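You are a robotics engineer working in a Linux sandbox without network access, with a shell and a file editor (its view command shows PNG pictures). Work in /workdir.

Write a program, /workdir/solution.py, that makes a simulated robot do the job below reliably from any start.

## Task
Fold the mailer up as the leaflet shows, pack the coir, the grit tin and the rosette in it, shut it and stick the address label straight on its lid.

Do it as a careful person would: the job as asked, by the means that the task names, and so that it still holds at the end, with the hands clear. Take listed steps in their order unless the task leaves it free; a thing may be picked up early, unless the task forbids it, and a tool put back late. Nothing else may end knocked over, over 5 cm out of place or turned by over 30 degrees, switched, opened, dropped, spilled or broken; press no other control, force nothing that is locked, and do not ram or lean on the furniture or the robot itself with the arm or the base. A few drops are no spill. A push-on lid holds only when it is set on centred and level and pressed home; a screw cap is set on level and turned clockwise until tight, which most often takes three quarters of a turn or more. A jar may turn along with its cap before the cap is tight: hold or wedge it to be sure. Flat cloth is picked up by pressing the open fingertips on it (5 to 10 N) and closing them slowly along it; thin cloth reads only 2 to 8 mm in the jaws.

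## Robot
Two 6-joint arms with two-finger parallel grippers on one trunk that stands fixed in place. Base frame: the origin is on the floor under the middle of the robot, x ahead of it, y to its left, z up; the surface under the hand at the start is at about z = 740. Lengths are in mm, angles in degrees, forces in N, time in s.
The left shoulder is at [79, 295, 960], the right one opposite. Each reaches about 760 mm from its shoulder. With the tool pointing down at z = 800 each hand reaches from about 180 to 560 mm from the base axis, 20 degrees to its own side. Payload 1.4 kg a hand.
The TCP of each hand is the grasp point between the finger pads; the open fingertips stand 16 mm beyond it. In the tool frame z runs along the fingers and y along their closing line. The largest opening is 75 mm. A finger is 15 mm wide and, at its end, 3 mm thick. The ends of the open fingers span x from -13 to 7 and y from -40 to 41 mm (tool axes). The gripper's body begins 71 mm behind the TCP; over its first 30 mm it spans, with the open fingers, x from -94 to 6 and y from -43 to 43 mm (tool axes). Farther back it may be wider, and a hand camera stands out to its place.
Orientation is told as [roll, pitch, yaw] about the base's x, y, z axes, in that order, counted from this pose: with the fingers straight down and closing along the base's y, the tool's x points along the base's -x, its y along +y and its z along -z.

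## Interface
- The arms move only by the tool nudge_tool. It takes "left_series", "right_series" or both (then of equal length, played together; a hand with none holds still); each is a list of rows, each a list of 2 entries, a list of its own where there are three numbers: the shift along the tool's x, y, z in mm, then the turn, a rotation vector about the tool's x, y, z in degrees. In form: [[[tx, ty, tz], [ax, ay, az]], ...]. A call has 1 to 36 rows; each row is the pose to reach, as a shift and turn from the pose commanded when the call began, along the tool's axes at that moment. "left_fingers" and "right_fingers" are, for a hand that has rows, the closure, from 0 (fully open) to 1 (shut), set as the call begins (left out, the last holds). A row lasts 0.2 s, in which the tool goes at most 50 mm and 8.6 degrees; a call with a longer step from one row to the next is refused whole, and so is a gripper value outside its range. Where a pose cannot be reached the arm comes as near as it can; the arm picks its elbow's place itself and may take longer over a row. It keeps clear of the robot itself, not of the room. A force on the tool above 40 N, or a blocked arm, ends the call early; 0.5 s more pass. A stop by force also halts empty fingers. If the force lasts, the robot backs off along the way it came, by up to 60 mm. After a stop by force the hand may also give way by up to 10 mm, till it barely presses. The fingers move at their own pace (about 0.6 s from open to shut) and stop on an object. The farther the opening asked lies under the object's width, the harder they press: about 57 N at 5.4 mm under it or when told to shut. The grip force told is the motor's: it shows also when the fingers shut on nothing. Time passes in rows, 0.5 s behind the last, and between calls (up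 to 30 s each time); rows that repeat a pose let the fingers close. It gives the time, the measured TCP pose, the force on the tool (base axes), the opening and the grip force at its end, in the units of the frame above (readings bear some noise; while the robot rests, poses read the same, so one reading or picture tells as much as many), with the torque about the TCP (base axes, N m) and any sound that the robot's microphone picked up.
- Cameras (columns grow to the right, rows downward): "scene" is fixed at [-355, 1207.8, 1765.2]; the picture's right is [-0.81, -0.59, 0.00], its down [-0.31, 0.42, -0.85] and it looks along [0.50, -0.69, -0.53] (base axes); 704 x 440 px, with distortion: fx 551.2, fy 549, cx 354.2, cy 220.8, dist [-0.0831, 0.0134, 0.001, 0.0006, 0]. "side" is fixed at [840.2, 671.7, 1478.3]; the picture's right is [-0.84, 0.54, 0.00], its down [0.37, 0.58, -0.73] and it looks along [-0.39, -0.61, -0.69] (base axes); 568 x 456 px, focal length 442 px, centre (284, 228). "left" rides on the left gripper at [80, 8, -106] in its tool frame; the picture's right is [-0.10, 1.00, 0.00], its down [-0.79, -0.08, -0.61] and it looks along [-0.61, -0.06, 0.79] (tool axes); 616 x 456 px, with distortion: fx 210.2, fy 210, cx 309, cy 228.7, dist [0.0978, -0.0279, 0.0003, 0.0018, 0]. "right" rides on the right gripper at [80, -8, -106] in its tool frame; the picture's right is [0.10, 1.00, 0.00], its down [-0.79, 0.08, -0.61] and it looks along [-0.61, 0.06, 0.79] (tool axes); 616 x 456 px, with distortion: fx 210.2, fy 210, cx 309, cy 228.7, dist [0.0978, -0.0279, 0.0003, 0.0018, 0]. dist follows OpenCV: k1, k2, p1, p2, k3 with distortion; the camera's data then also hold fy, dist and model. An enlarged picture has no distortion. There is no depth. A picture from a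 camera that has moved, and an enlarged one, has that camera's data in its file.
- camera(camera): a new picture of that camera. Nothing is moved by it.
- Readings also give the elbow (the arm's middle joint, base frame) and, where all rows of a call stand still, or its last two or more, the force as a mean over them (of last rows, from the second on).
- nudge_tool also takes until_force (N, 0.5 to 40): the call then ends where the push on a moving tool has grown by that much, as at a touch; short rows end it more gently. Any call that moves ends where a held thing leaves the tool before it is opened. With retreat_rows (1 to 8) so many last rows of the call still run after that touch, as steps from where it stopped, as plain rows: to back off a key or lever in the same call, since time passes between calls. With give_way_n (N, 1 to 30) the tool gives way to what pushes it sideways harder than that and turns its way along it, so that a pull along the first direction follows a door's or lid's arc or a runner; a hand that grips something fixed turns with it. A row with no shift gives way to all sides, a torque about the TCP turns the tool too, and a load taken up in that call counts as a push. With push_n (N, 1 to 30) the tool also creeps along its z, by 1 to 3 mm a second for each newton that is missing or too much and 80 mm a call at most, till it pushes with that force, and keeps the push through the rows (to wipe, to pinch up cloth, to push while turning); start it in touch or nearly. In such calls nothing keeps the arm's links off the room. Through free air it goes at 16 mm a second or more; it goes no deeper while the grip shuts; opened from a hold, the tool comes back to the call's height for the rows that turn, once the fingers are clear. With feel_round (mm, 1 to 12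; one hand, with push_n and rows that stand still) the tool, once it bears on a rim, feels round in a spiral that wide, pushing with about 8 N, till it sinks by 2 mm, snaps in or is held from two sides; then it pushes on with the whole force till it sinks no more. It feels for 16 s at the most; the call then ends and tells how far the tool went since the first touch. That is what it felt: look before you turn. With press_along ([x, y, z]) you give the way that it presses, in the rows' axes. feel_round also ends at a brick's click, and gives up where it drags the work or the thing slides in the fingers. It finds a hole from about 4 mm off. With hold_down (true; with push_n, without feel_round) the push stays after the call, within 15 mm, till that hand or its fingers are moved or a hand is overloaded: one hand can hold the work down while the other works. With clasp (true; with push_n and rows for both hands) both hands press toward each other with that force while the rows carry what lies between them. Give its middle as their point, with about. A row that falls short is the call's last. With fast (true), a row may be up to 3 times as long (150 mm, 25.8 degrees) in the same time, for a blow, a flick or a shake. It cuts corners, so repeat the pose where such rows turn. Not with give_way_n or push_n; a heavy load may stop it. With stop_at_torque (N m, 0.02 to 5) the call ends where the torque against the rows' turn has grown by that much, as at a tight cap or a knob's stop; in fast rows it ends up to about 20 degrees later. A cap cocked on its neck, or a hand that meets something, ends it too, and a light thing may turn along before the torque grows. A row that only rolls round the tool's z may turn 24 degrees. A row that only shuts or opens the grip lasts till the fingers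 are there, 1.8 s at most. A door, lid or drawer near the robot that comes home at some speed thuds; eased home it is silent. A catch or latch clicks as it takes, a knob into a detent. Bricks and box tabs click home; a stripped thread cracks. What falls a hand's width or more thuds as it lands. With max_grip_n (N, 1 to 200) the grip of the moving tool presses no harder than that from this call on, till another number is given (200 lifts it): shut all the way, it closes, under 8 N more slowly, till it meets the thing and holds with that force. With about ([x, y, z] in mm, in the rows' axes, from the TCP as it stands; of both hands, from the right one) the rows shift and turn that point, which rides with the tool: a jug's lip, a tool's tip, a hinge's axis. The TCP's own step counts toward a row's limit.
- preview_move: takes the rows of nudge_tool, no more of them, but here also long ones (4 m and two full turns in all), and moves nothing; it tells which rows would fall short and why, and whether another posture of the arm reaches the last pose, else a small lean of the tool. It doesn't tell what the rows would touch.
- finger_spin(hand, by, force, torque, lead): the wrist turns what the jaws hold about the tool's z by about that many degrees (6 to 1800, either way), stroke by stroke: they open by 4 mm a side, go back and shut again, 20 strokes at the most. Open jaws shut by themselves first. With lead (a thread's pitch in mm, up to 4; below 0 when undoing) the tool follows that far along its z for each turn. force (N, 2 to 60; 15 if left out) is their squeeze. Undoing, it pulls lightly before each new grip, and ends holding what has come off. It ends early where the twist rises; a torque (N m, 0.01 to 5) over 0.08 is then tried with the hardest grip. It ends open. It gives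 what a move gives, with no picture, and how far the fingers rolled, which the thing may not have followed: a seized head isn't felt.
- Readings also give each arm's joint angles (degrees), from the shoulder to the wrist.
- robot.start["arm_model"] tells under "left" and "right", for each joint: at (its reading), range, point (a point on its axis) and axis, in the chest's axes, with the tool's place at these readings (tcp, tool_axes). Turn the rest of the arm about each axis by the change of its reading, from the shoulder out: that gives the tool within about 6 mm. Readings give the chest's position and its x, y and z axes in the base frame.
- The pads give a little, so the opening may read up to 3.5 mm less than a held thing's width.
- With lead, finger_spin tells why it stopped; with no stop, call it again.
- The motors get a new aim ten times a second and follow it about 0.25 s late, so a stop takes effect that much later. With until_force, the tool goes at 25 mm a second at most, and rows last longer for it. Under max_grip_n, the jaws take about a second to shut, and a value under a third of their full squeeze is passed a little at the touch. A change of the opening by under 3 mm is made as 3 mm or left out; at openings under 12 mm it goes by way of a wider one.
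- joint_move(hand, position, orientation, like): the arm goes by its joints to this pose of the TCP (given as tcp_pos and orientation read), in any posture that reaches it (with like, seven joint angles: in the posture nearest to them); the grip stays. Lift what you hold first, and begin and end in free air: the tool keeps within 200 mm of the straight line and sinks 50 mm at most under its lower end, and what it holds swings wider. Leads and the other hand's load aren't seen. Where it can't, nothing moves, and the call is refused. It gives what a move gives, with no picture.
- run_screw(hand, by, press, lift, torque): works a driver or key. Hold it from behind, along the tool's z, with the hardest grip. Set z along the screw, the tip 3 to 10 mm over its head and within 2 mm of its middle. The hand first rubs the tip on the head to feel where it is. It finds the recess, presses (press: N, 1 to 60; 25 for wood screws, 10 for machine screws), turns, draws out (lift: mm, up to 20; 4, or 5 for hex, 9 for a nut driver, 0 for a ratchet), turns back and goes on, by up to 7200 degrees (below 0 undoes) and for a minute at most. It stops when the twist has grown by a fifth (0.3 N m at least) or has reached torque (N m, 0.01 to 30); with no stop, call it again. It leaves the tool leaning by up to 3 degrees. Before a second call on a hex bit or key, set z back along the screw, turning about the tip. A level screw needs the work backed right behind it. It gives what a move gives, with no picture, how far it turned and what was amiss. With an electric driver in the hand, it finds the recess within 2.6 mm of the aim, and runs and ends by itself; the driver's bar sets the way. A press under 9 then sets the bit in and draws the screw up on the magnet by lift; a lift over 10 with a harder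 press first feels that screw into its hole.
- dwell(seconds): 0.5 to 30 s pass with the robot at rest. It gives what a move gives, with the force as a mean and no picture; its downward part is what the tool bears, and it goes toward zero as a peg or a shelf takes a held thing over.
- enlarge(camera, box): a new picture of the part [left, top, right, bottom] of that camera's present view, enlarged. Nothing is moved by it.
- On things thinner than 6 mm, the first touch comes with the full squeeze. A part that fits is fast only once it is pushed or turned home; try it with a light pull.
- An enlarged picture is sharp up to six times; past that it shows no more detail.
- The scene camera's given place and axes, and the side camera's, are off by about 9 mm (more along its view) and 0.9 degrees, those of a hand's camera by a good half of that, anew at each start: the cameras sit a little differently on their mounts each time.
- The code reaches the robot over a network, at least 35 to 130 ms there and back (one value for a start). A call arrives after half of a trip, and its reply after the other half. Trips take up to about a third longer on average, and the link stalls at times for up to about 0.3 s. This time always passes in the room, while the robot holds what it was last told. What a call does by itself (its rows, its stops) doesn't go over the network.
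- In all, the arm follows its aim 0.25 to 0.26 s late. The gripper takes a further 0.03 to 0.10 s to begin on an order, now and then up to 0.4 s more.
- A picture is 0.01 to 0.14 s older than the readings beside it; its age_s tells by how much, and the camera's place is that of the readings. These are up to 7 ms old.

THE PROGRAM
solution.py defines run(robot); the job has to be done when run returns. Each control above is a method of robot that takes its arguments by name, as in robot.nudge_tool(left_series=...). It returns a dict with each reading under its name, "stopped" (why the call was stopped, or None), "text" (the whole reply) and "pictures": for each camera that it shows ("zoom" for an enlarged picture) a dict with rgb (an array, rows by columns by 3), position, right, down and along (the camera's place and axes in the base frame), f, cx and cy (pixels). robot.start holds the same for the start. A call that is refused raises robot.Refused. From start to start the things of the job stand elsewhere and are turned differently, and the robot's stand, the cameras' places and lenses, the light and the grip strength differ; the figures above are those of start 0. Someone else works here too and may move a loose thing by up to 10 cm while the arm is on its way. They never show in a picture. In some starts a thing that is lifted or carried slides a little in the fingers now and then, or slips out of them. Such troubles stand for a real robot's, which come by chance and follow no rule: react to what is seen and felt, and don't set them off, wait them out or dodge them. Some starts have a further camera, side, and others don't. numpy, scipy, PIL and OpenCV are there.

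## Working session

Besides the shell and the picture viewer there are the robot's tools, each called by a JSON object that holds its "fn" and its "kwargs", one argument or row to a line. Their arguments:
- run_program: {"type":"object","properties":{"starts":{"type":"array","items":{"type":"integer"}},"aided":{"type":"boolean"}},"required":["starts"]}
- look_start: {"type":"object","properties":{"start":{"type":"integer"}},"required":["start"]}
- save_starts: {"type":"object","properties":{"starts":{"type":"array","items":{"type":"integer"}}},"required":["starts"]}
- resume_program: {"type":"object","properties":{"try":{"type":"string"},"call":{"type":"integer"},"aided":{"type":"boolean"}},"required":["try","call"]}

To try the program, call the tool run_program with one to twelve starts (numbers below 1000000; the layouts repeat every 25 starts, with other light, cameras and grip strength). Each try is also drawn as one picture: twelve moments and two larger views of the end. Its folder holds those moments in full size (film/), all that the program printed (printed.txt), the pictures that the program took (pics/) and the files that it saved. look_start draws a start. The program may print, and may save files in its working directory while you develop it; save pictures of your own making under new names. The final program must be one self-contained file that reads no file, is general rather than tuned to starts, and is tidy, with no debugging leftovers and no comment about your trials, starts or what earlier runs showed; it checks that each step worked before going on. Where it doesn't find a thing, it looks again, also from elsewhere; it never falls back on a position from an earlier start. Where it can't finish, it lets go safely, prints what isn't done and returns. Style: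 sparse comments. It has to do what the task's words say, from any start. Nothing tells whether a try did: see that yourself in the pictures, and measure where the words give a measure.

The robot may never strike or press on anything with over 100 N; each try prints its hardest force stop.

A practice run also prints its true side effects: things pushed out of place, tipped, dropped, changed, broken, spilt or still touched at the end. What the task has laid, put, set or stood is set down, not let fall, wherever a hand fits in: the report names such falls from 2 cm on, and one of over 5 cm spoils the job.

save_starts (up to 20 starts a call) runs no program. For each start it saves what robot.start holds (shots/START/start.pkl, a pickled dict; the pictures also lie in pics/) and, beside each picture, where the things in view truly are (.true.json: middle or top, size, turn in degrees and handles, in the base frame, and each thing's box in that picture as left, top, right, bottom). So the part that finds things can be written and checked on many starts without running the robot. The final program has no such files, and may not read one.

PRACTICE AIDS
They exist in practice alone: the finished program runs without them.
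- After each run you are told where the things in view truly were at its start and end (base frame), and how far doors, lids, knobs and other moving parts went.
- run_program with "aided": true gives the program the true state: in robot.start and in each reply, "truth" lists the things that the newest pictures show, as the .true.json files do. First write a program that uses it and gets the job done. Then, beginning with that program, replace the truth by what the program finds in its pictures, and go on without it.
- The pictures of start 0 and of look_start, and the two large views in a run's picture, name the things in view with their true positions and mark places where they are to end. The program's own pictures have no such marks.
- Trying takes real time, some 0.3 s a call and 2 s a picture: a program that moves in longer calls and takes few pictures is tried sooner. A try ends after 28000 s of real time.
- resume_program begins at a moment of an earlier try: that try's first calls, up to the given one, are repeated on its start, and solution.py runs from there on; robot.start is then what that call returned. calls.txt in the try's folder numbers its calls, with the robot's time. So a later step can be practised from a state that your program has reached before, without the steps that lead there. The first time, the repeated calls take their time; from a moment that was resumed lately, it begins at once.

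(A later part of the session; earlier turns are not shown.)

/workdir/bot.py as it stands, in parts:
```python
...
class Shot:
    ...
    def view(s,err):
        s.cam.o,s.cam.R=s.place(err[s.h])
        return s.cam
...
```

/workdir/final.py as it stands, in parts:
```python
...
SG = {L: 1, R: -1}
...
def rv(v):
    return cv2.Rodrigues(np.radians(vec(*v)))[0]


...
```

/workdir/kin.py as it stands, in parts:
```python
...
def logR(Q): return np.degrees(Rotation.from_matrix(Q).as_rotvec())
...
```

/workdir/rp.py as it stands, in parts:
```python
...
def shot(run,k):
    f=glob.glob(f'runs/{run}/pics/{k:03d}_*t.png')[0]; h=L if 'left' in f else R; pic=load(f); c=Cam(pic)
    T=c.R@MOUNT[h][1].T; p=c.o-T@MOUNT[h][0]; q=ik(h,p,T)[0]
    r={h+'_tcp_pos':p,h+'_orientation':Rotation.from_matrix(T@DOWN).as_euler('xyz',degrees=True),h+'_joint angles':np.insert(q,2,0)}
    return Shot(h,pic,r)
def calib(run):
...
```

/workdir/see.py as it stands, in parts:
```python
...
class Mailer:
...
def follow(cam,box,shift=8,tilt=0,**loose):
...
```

View /workdir/v/a.png

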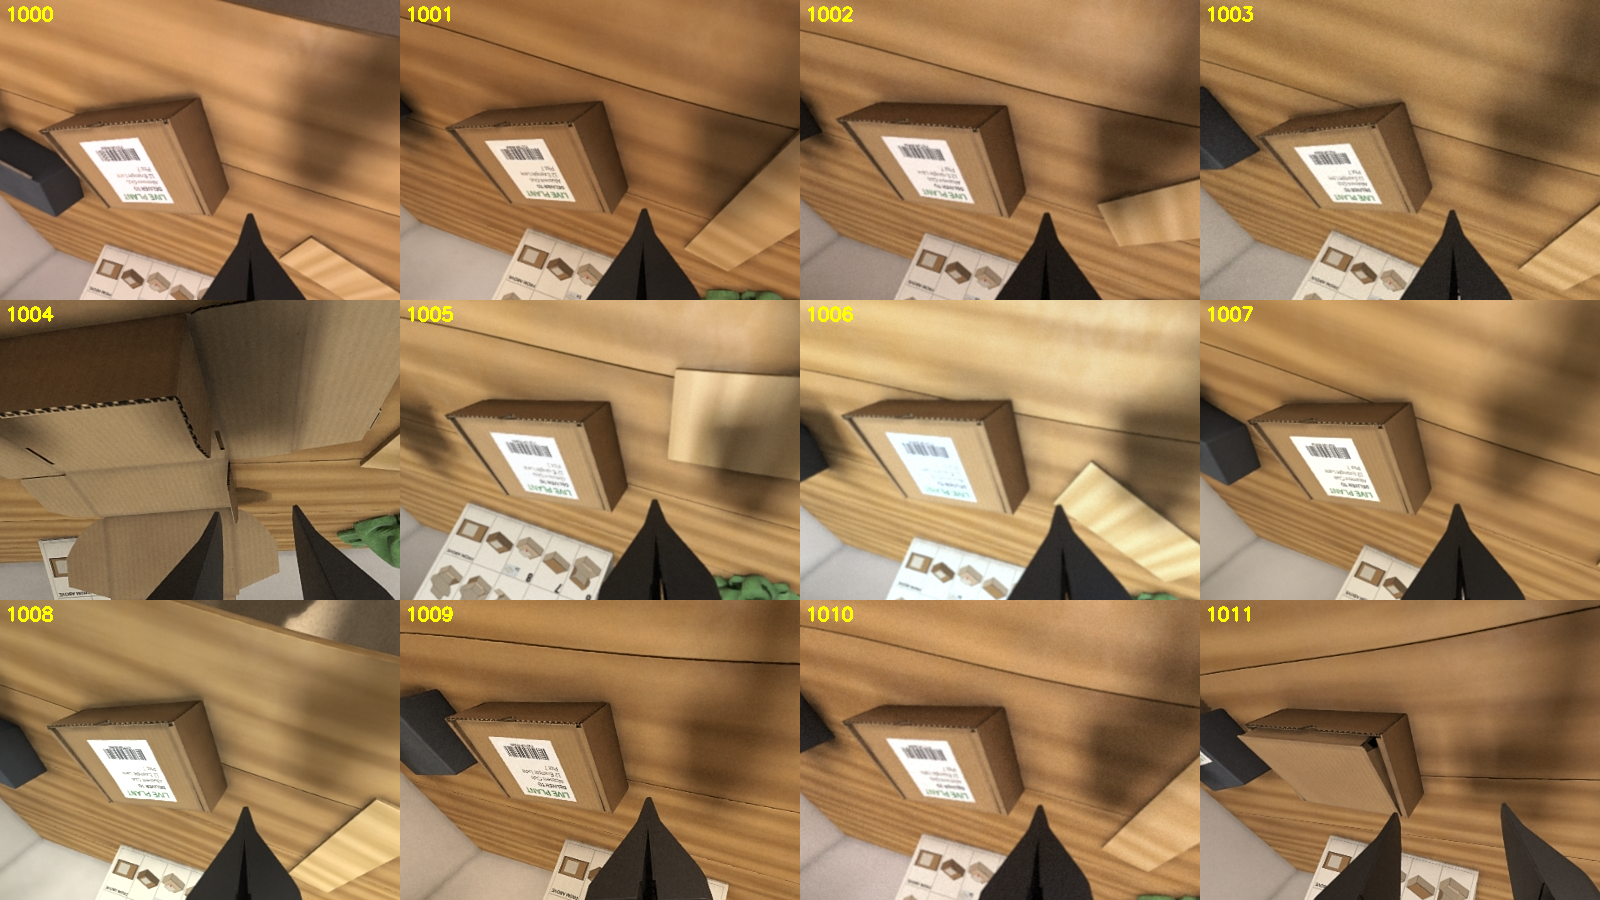

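```bash
cd /workdir && for r in runs/18[12]_*; do n=$(basename $r); echo "$n $(grep -E '^[0-9]+ shut:' $r/log.txt | tail -9 | grep -E ' (go|hold) R|LOOK' | sed -E 's/^[0-9]+ shut:[0-9]+ //; s/ w0//; s/(Lwin|Rwin|x|y|yaw|tuck)=[-0-9/?]+ ?//g' | tr '\n' '|' | cut -c1-230)"; done
```

```text
181_start28 go R 9 50 93 F 1 1 2|go R 10 47 73 F 1 1 8 lid=91 |hold R 10 47 73 F 1 1 11|hold R 10 48 72 F 0 1 17|LOOK R q0.55 err -1 1 r0.7 t0 lid=86/91? |
181_start36 go R 8 46 88 F 6 0 5 lid=75|go R 7 46 71 F -2 4 12 lid=91 |hold R 7 46 71 F -4 4 10|hold R 6 46 70 F 1 1 18|LOOK R q0.42 err 1 0 r-0.6 t0 lid=87/78? Rtop=86/73 Rinn=92/106|
181_start40 go R 12 47 91 F 2 -1 2|go R 11 46 72 F -3 5 12 lid=91 |hold R 11 46 72 F -4 4 10|hold R 11 46 71 F 0 0 17|LOOK R q0.50 err 1 -2 r0.3 t0 lid=90/91? |
181_start42 go R 6 53 91 F 5 0 5 lid=74|go R 5 52 72 F 1 2 12 lid=91 |hold R 5 52 72 F 1 1 11|hold R 4 53 72 F 1 0 16|LOOK R q0.49 err 1 -1 r-0.1 t0 lid=89/91? Ltop=87/80 Linn=93/100 Rtop=89/82|
181_start75 go R 6 47 91 F 1 0 1|go R 7 45 72 F 4 1 10 lid=91 |hold R 7 45 72 F 1 2 10|hold R 7 45 71 F 1 1 18|LOOK R q0.56 err -2 -1 r-0.3 t0 lid=91/91? |
181_start79 
181_start80 go R 6 50 92 F 4 0 6 lid=73|go R 5 49 72 F 0 2 11 lid=91 |hold R 5 49 73 F 0 2 10|hold R 4 50 71 F -1 1 17|LOOK R q0.52 err 0 2 r-0.3 t0 lid=86/91? |
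181_start81 
181_start84 
181_start85 
181_start95 go R 6 45 91 F 2 -1 7 lid=74 Rinn=96|go R 3 44 72 F 2 2 15 lid=91 |hold R 4 45 73 F -3 4 10|hold R 3 45 72 F 1 0 17|LOOK R q0.54 err 0 2 r-0.4 t0 lid=89/91? |
181_start99 
182_start101 go R 9 46 91 F 4 0 4 lid=74|go R 7 45 73 F -3 6 14 lid=91 |hold R 7 45 73 F -4 5 11|hold R 7 45 72 F 0 2 17|LOOK R q0.50 err -1 3 r0.3 t0 lid=86/91? |
182_start102 go R 4 53 92 F 3 1 5 Rinn=102|go R 2 52 72 F -4 6 7 lid=91 |hold R 2 52 72 F 1 3 11|hold R 2 53 71 F 0 1 17|LOOK R q0.47 err -1 0 r0.2 t0 lid=90/91? Rtop=87/77 Rinn=93/102|
182_start106 go R 7 51 73 F -4 5 13 lid=91 |hold R 7 51 74 F -2 3 11|hold R 7 52 73 F 1 1 17|LOOK R q0.51 err -1 1 r1.1 t0 lid=86/91? |
182_start108 go R 10 46 90 F 1 2 8 Rinn=102|go R 8 44 72 F 0 2 15 lid=91 |hold R 8 44 72 F -1 2 11|hold R 8 46 71 F 1 0 16|LOOK R q0.49 err 1 0 r0.4 t0 lid=91/91? Rtop=86/78 Rinn=92/102|
182_start109 go R 6 50 74 F -6 4 9 lid=91 |hold R 7 51 74 F 0 1 10|hold R 6 51 73 F 1 1 16|LOOK R q0.54 err 1 0 r0.4 t0 lid=89/91? |
182_start110 go R 5 50 93 F 5 -2 4 lid=73 Rinn=100|go R 4 50 73 F 0 1 8 lid=91 |hold R 4 50 73 F 1 1 11|hold R 4 50 72 F -6 4 14|LOOK R q0.55 err -1 0 r-0.3 t0 lid=89/91? Linn=92/98 Rtop=86/79 Rinn=92/100|
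182_start113 go R 5 48 89 F 8 -3 -1|go R 4 46 72 F 1 1 8 lid=91 |hold R 4 47 72 F 1 1 10|hold R 4 47 70 F -1 2 18|LOOK R q0.47 err -2 -1 r-0.6 t0 lid=89/90? Linn=91/98 Rtop=86/79 Rinn=92/100|
182_start114 
182_start116 go R 6 48 89 F 5 1 5 lid=74|go R 4 47 71 F 1 1 10 lid=91 |hold R 4 47 71 F -3 3 10|hold R 4 48 70 F 0 1 17|LOOK R q0.53 err 0 -2 r-0.2 t0 lid=97/91? Lout=97/90|
182_start123 go R 7 45 90 F 8 -3 4 lid=75|go R 8 43 84 F -4 7 26 |hold R 9 43 87 F -6 7 12|hold R 9 44 86 F 2 0 16|LOOK R q0.47 err 1 -2 r0.1 t0 lid=47/48? Rinn=91/98|
182_start124 go R 9 47 93 F 5 1 6 lid=73|go R 8 47 74 F -3 4 14 lid=91 |hold R 9 48 75 F -1 2 11|hold R 8 48 73 F 0 1 17|LOOK R q0.51 err 2 0 r0.4 t0 lid=89/91? Ltop=87/79 Linn=92/100|
182_start79 go R 5 50 91 F 1 1 6 lid=74|go R 3 51 72 F 0 1 14 lid=91 |hold R 3 51 73 F -1 2 11|hold R 3 52 72 F 1 0 14|LOOK R q0.49 err -3 -1 r0.0 t0 lid=90/91? Linn=91/98|
```

```bash
cd /workdir && python3 - <<'EOF'
import glob,re
for r in sorted(glob.glob('runs/18[012]_*')+glob.glob('runs/179_*')):
    try: t=open(r+'/log.txt').read()
    except: continue
    if '== fold_flaps' not in t or '== turn_box' not in t: continue
    s=t[t.index('== fold_flaps'):t.index('== turn_box')]; s='\n'.join(l for l in s.split('\n') if 'LOOK' not in l)
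    a=s[:s.index('== shut_box')]
    f=lambda n,s:[int(v) for v in re.findall(' '+n+r'=(-?\d+)',s)] or [0]
    e=t[t.index('== turn_box'):]; e='\n'.join(l for l in e.split('\n') if 'LOOK' not in l)
    print(r[5:],'max tuck',max(f('tuck',s)),'wings max',max(f('Lwin',s)),max(f('Rwin',s)),'rest',f('Lwin',a)[-1],f('Rwin',a)[-1],'lid min',min(f('lid',s)),'lid end',f('lid',s)[-2:],f('lid',e), 'click' in s)
EOF
```

```text
179_start50 max tuck 138 wings max 162 161 rest 85 86 lid min -17 lid end [74, 91] [0] False
179_start52 max tuck 137 wings max 151 161 rest 85 87 lid min -11 lid end [75, 91] [0] False
179_start54 max tuck 138 wings max 162 150 rest 85 83 lid min -17 lid end [77, 91] [0] False
179_start55 max tuck 134 wings max 160 160 rest 84 84 lid min -15 lid end [75, 91] [0] False
179_start56 max tuck 131 wings max 160 161 rest 84 86 lid min -28 lid end [75, 91] [0] False
179_start59 max tuck 137 wings max 158 161 rest 83 87 lid min -16 lid end [71, 91] [89, 91] False
179_start62 max tuck 144 wings max 161 163 rest 86 87 lid min -16 lid end [71, 91] [0] False
179_start66 max tuck 133 wings max 160 150 rest 85 83 lid min -15 lid end [74, 91] [0] False
179_start70 max tuck 137 wings max 162 150 rest 87 83 lid min -15 lid end [75, 91] [0] False
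180_start51 max tuck 143 wings max 160 160 rest 85 85 lid min -12 lid end [70, 91] [0] False
180_start53 max tuck 147 wings max 156 164 rest 88 89 lid min -6 lid end [75, 91] [78, 84, 87, 90] False
180_start61 max tuck 147 wings max 149 163 rest 83 87 lid min -8 lid end [91, 78] [84, 88, 91, 89, 87, 84, 91] False
180_start68 max tuck 147 wings max 151 149 rest 85 83 lid min -6 lid end [74, 91] [79, 91] False
180_start69 max tuck 140 wings max 161 160 rest 86 86 lid min -13 lid end [73, 91] [0] False
180_start71 max tuck 146 wings max 161 160 rest 85 85 lid min -15 lid end [75, 91] [0] False
180_start77 max tuck 143 wings max 150 161 rest 83 86 lid min -10 lid end [73, 91] [0] False
180_start82 max tuck 144 wings max 161 164 rest 87 89 lid min -14 lid end [72, 91] [0] False
180_start87 max tuck 145 wings max 161 163 rest 86 88 lid min -14 lid end [70, 91] [0] False
181_start28 max tuck 143 wings max 160 161 rest 86 86 lid min -16 lid end [69, 91] [0] False
181_start36 max tuck 145 wings max 163 160 rest 90 86 lid min -6 lid end [91, 78] [83, 89, 91] False
181_start40 max tuck 142 wings max 163 161 rest 88 87 lid min -16 lid end [72, 91] [80, 82, 90] False
181_start42 max tuck 147 wings max 161 160 rest 86 86 lid min -15 lid end [74, 91] [0] False
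181_start75 max tuck 141 wings max 161 162 rest 87 86 lid min -13 lid end [70, 91] [0] False
181_start80 max tuck 146 wings max 162 161 rest 90 87 lid min -13 lid end [73, 91] [0] False
181_start95 max tuck 143 wings max 161 161 rest 86 86 lid min -14 lid end [74, 91] [0] False
182_start101 max tuck 144 wings max 162 161 rest 86 88 lid min -16 lid end [74, 91] [0] False
182_start102 max tuck 144 wings max 161 161 rest 89 85 lid min -15 lid end [72, 91] [79, 83, 85, 88, 91] False
182_start106 max tuck 143 wings max 163 162 rest 87 88 lid min -14 lid end [76, 91] [0] False
182_start108 max tuck 142 wings max 161 160 rest 86 87 lid min -17 lid end [72, 91] [0] False
182_start109 max tuck 146 wings max 162 161 rest 88 86 lid min -15 lid end [74, 91] [79, 90, 78, 91] False
182_start110 max tuck 143 wings max 160 162 rest 85 87 lid min -14 lid end [73, 91] [0] False
182_start113 max tuck 144 wings max 161 163 rest 87 88 lid min -12 lid end [73, 91] [0] False
182_start116 max tuck 141 wings max 163 162 rest 88 88 lid min -15 lid end [74, 91] [0] False
182_start124 max tuck 141 wings max 163 160 rest 90 88 lid min -13 lid end [73, 91] [0] False
182_start79 max tuck 145 wings max 160 161 rest 89 87 lid min -7 lid end [74, 91] [85, 90] False
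```

```bash
cd /workdir && python3 rp.py 183_start1011 && cat > t66.py <<'EOF'
from rp import *
run='183_start1011'; err,blank=calib(run)
A={'front':90,'back':90}
for h in SG: A|={h+' front ear':90,h+' back ear':90,h+' outer':90,h+' top':88,h+' inner':92,h+' wing':85}
ims=[]
box=Mailer((404,14,740),rv((0,0,2)),A|{'lid':-5,'tuck':50})
for k,guess,loose in ((533,{},dict(lid=10,tuck=15,left_wing=12,right_wing=12)),(538,{},dict(lid=10,tuck=15,left_wing=12,right_wing=12)),(540,{},dict(lid=10,tuck=15,left_wing=12,right_wing=12)),(548,{'lid':10,'tuck':114},dict(lid=10,tuck=20)),(551,{'lid':26,'tuck':135},dict(lid=10,tuck=20)),(555,{'lid':42,'tuck':135},dict(lid=10,tuck=20)),(556,{},dict(lid=5,tuck=20,left_wing=6)),(560,{'lid':68},dict(lid=10,tuck=20)),(561,{},dict(lid=5,tuck=20,left_wing=6)),(572,{'lid':85,'tuck':90},dict(lid=14,tuck=8)),(577,{},dict(lid=5,tuck=8)),(579,{},dict(lid=5,tuck=8))):
    cam=shot(run,k).view(err); box.A.update(guess); box,sh=follow(cam,box,15,0,**loose)
    print(k,round(sh,2),'%.0f %.0f %.0f'%(*box.o[:2],logR(box.R)[2]),{n:round(box.A[n]) for n in ('front','back','lid','tuck','left wing','right wing')})
EOF
python3 t66.py
```

```text
[1.8 0.9 1.6 0.8 1.5 0.9 1.3 1.  1.9 0.9 1.1 2. ] [299.79508847  70.41482822 740.        ]
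533 0.47 401 12 2 {'front': 91, 'back': 90, 'lid': -4, 'tuck': 48, 'left wing': 89, 'right wing': 89}
538 0.54 402 12 1 {'front': 91, 'back': 90, 'lid': -4, 'tuck': 48, 'left wing': 88, 'right wing': 89}
540 0.52 401 12 2 {'front': 91, 'back': 90, 'lid': -5, 'tuck': 48, 'left wing': 90, 'right wing': 91}
548 0.47 404 13 2 {'front': 92, 'back': 89, 'lid': 11, 'tuck': 118, 'left wing': 88, 'right wing': 91}
551 0.4 401 9 1 {'front': 90, 'back': 89, 'lid': 21, 'tuck': 142, 'left wing': 87, 'right wing': 91}
555 0.42 402 12 2 {'front': 90, 'back': 91, 'lid': 46, 'tuck': 141, 'left wing': 87, 'right wing': 91}
556 0.43 400 7 1 {'front': 90, 'back': 90, 'lid': 47, 'tuck': 143, 'left wing': 88, 'right wing': 91}
560 0.34 402 10 2 {'front': 91, 'back': 92, 'lid': 72, 'tuck': 143, 'left wing': 88, 'right wing': 91}
561 0.44 401 8 2 {'front': 91, 'back': 91, 'lid': 70, 'tuck': 142, 'left wing': 90, 'right wing': 91}
572 0.5 400 11 2 {'front': 92, 'back': 92, 'lid': 78, 'tuck': 89, 'left wing': 90, 'right wing': 91}
577 0.51 399 11 3 {'front': 92, 'back': 92, 'lid': 77, 'tuck': 89, 'left wing': 90, 'right wing': 91}
579 0.52 400 10 2 {'front': 91, 'back': 92, 'lid': 77, 'tuck': 88, 'left wing': 90, 'right wing': 91}
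```

```bash
cd /workdir && for n in 182_start109 181_start36 180_start61 182_start102 181_start40 180_start68 180_start53 182_start79; do echo "### $n"; awk '/== shut_box/{p=1} p' runs/$n/log.txt | awk '/ shut:/{q=1} q' | grep -E " lid=|^==" | sed 's/(1 is at the shoulder)//' | cut -c1-150; tail -2 runs/$n/log.txt | cut -c1-150; done
```

```text
### 182_start109
495 shut:509 go R 8 50 91 F 5 -1 4 w0 lid=74
498 shut:510 go R 6 50 74 F -6 4 9 w0 lid=91 tuck=89
505 shut:512 LOOK R q0.54 err 1 0 r0.4 t0 lid=89/91? tuck=87/89?
== turn_box /505 t=871
523 drag:42 shif L 5 71 133 F 2 -1 -3 w0 R 30 71 133 F 1 -1 -2 w0 lid=79
527 drag:32 LOOK L q0.37 err 5 -4 r0.6 t0 lid=89/79
538 drag:42 shif L -3 79 132 F 1 -1 -3 w0 R 24 70 131 F 1 0 -3 w0 lid=90
552 drag:42 shif L 0 72 133 F 0 0 -3 w0 R 24 72 132 F 0 0 -3 w0 lid=78
565 drag:32 LOOK L q0.34 err 3 1 r0.7 t0 lid=88/78
575 drag:42 shif L -7 75 134 F 2 -1 -3 w0 R 28 73 128 F 1 1 -2 w0 lid=91 x=420 yaw=7
== peel /600 t=990
== stick /614 t=1012
== press /647 t=1066
== end /677 t=1107
label (array([1.6, 2.2, 0. ]), np.float64(0.8506409896766751))
== end /677 t=1107
### 181_start36
560 shut:502 go R 8 46 88 F 6 0 5 w0 lid=75
562 shut:503 go R 7 46 71 F -2 4 12 w0 lid=91 tuck=89
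567 shut:504 unho R 8 44 134 F 0 1 -3 w0 lid=78 tuck=99
569 shut:505 LOOK R q0.42 err 1 0 r-0.6 t0 lid=87/78? tuck=86/99? Rtop=86/73 Rinn=92/106
== turn_box /569 t=1021
== peel /577 t=1026
== stick /591 t=1047
594 offer:566 LOOK L q0.41 err 0 -2 r-1.1 t0 lid=90/78 tuck=87/99
596 offer:567 LOOK L q0.43 err -1 -2 r-1.3 t0 lid=90/78 tuck=87/99 Rtop=86/73 Rinn=92/106
604 stick:578 go R -26 37 86 F 0 1 -5 w0.1 lid=83 tuck=96 lab 3 1 84 r-3 t6 [813.0, 834.0]
607 dab:563 feel L 29 0 77 F 1 0 10 w0 lid=89 tuck=91 y=9 lab 2 0 80 r-2 t0 [812.0, 828.0]
611 dab:563 feel L 28 -31 77 F 3 -1 11 w0 lid=91 lab 2 1 77 r-2 t2 [808.0, 825.0]
== press /624 t=1100
== end /654 t=1141
label (array([1.7, 1.2, 0. ]), np.float64(-1.435945920782805))
== end /654 t=1141
### 180_start61
514 shut:464 insi L 17 11 137 F 5 -2 5 w32.4 lid=24 tuck=147 Ltop=88 Linn=92 x=401
515 shut:464 insi L 0 11 120 F 5 -3 3 w32.4 lid=43 Lwin=88
516 shut:464 insi L -7 12 107 F 2 -4 4 w32.4 lid=55
517 shut:464 insi L -12 12 97 F -1 2 6 w32.4 lid=62
518 shut:464 insi L -15 12 84 F -1 1 5 w32.4 lid=73
519 shut:465 LOOK L q0.45 err 1 -2 r-0.1 t0 lid=73/73 tuck=141/146 Lwin=83/89
522 shut:467 insi L -48 13 116 F 3 -5 -2 w35.2 lid=66 tuck=105 x=395 y=10
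523 shut:468 go R 14 46 73 F -1 1 7 w0 lid=91 tuck=89
528 shut:469 unho R 15 45 135 F 1 0 -3 w0 lid=78 tuck=99
530 shut:470 LOOK R q0.45 err 0 -1 r-0.0 t0 lid=89/78? tuck=87/99?
== turn_box /530 t=950
540 drag:32 LOOK L q0.35 err 2 -5 r0.5 t0 lid=90/78
== peel /561 t=980
== stick /575 t=1000
577 stick:531 LOOK L q0.45 err 2 0 r-0.2 t0 lid=89/79 tuck=86/99
595 stick:540 go R -45 114 88 F -1 2 -4 w0.1 lid=84 tuck=95 yaw=9 lab -40 -96 113 r18 t78 [820.0, 885.0]
597 dab:528 go L 11 -78 78 F -1 1 4 w0 lid=88 tuck=92 lab -41 -96 107 r17 t82 [814.0, 881.0]
598 dab:528 feel L 11 -78 73 F 2 0 11 w0 lid=91 tuck=88 lab -31 -89 104 r6 t91 [810.0, 879.0]
607 dab:528 feel L 14 -136 18 F -1 -1 6 w0 lid=89 tuck=90 y=117 lab -25 -87 106 r-6 t100 [812.0, 880.0]
616 stick:541 hold L -10 -132 23 F 2 -4 3 w0 lid=87 tuck=92 x=404 y=129 lab -25 -98 101 r-17 t126 [814.0, 868.0]
== press /625 t=1079
631 dab:528 feel L -7 -132 20 F -1 -1 6 w0 lid=84 tuck=95 y=156 lab -43 -94 95 r-67 t115 [775.0, 894.0]
635 dab:528 feel L 26 -97 73 F 0 0 9 w0 lid=91 tuck=90 lab -10 -57 149 r-71 t112 [826.0, 952.0]
674 take_stock:565 LOOK R q0.40 err 2 -1 r-0.0 t0 back=91/91? lid=90/91? tuck=87/89? Lwin=91/89 Rwin=73/89
676 take_stock:565 LOOK L q0.39 err 1 0 r-0.2 t0 back=92/91? lid=89/91? tuck=87/89? Lwin=93/89 Rwin=74/89
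== press /676 t=1157
710 release:559 go R -53 217 203 F 0 0 -3 w0
GAVE UP
### 182_start102
485 shut:510 go R 2 52 72 F -4 6 7 w0 lid=91 tuck=89
492 shut:512 LOOK R q0.47 err -1 0 r0.2 t0 lid=90/91? tuck=86/89? Rtop=87/77 Rinn=93/102
== turn_box /492 t=850
512 drag:42 shif L -14 67 136 F 0 -1 -3 w0 R 17 79 126 F 2 -1 -3 w0 lid=79 x=415 y=5 yaw=15
== peel /523 t=883
== stick /535 t=902
538 offer:573 LOOK L q0.42 err 0 0 r-0.3 t0 lid=88/79 tuck=86/99 Lout=96/90
541 offer:574 LOOK L q0.44 err 0 0 r-0.4 t0 lid=88/79 tuck=86/99 Rtop=87/77 Rinn=92/102
547 stick:585 go R -27 39 84 F 0 1 5 w0.2 lid=83 tuck=96 lab 2 1 84 r-1 t6 [814.0, 834.0]
549 dab:570 go L 27 7 80 F 3 -3 8 w0 lid=85 lab 1 1 82 r-1 t4 [813.0, 831.0]
550 dab:570 feel L 27 7 77 F 2 -2 11 w0 lid=88 tuck=92 y=3 lab 1 1 80 r-1 t1 [812.0, 827.0]
558 stick:586 hold L 5 -24 76 F 4 -5 7 w0 lid=91 tuck=89 lab 1 1 76 r-1 t2 [808.0, 824.0]
== press /568 t=957
== end /598 t=998
label (array([1.3, 1.7, 0. ]), np.float64(0.45234819697245854))
== end /598 t=998
### 181_start40
481 shut:503 go R 11 46 72 F -3 5 12 w0 lid=91 tuck=89
488 shut:505 LOOK R q0.50 err 1 -2 r0.3 t0 lid=90/91? tuck=86/89?
== turn_box /488 t=861
522 drag:42 shif L 5 75 131 F 1 -1 -3 w0 R 29 67 130 F 1 -1 -2 w0 lid=80 yaw=10
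== peel /534 t=918
== stick /547 t=938
550 offer:566 LOOK L q0.43 err 2 1 r-0.5 t0 lid=88/80 tuck=87/98 Lout=96/90
553 offer:567 LOOK L q0.44 err 2 1 r-0.4 t0 lid=88/80 tuck=87/98
560 stick:578 go R -28 38 89 F -1 3 -3 w0 lid=82 lab 2 4 85 r1 t7 [814.0, 836.0]
563 dab:563 feel L 25 6 74 F 0 0 9 w0 lid=90 tuck=89 y=35 lab 1 3 78 r1 t1 [809.0, 826.0]
== press /580 t=994
== end /610 t=1035
label (array([-0.7,  5.9,  0. ]), np.float64(-0.05560699914033229))
== end /610 t=1035
### 180_start68
474 shut:464 insi L 18 10 135 F 7 -4 7 w32.5 lid=25 tuck=147 Rtop=89
475 shut:464 insi L 0 10 118 F 4 -4 3 w32.5 lid=44 Lwin=88 Rwin=88
476 shut:464 insi L -8 10 104 F 2 -4 2 w32.5 lid=55
477 shut:464 insi L -12 10 94 F 0 0 6 w32.5 lid=62
478 shut:464 insi L -15 10 82 F -1 0 6 w32.5 lid=72
479 shut:465 LOOK L q0.42 err 0 0 r0.2 t0 lid=74/72 tuck=145/146 Rwin=83/89
481 shut:467 go R 8 50 90 F 1 1 7 w0 lid=74 Rinn=91
483 shut:468 go R 7 49 72 F 1 3 18 w0 lid=91 tuck=89
490 shut:470 LOOK R q0.53 err 1 1 r1.0 t0 lid=91/91? tuck=90/89?
== turn_box /490 t=842
511 drag:42 shif L -24 69 134 F 2 1 -3 w0 R 32 78 130 F 1 -1 -2 w0 lid=79 x=412 yaw=17
515 drag:32 LOOK L q0.31 err 5 -8 r1.4 t0 lid=89/79
526 drag:42 shif L -14 74 135 F 1 0 -2 w0 R 18 80 132 F 2 0 -3 w0 lid=91
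== peel /550 t=922
== stick /562 t=941
== press /594 t=993
== end /623 t=1033
label (array([-4.9,  0.1,  0. ]), np.float64(1.1456558275209936))
== end /623 t=1033
### 180_start53
654 shut:464 insi L 6 5 132 F 6 -4 5 w32.6 lid=32 x=394
655 shut:464 insi L -4 5 118 F 3 -4 4 w32.6 lid=45
656 shut:464 insi L -11 5 106 F 1 -3 4 w32.6 lid=55
657 shut:464 insi L -15 5 96 F 0 1 6 w32.6 lid=62 y=10
658 shut:464 insi L -18 5 83 F -1 1 6 w32.6 lid=72 x=396
659 shut:465 LOOK L q0.41 err -1 2 r-0.1 t0 lid=72/72 tuck=139/147
661 shut:467 go R 8 47 90 F 3 0 6 w0 lid=75 Rinn=95
663 shut:468 go R 7 48 72 F -3 5 15 w0 lid=91 tuck=89
670 shut:470 LOOK R q0.52 err -1 -1 r0.6 t0 lid=91/91? tuck=88/89?
== turn_box /670 t=1224
702 drag:42 shif L -25 72 138 F 1 -1 -2 w0 R 19 77 132 F 1 -1 -2 w0 lid=78 x=416 yaw=22
== peel /713 t=1282
== stick /725 t=1302
727 stick:531 LOOK L q0.45 err 0 -1 r0.1 t0 lid=88/78 tuck=88/99
736 stick:540 go R -28 42 84 F 1 1 6 w0 lid=84 tuck=95 lab 2 1 82 r-1 t4 [813.0, 831.0]
738 dab:528 go L 27 4 79 F 2 -3 9 w0 lid=87 tuck=93 lab 2 0 80 r-1 t2 [812.0, 828.0]
739 dab:528 feel L 26 4 77 F 1 0 11 w0 lid=90 tuck=90 lab 1 0 77 r-1 t1 [810.0, 824.0]
== press /756 t=1357
== end /785 t=1398
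label (array([1.1, 0.6, 0. ]), np.float64(0.17440784295943246))
== end /785 t=1398
### 182_start79
455 shut:509 go R 5 50 91 F 1 1 6 w0 lid=74
457 shut:510 go R 3 51 72 F 0 1 14 w0 lid=91 tuck=89 Rwin=89
464 shut:512 LOOK R q0.49 err -3 -1 r0.0 t0 lid=90/91? tuck=87/89? Linn=91/98
== turn_box /464 t=839
482 drag:42 shif L -21 71 135 F 1 0 -3 w0 R 23 78 128 F 2 0 -2 w0 lid=85 x=413
== peel /493 t=873
== stick /506 t=894
521 dab:570 feel L 25 -1 75 F 1 -1 11 w0 lid=90 tuck=90 lab -2 0 77 r-1 t1 [810.0, 824.0]
== press /539 t=948
== end /569 t=988
label (array([-3.1,  1.8,  0. ]), np.float64(0.712325022797117))
== end /569 t=988
```

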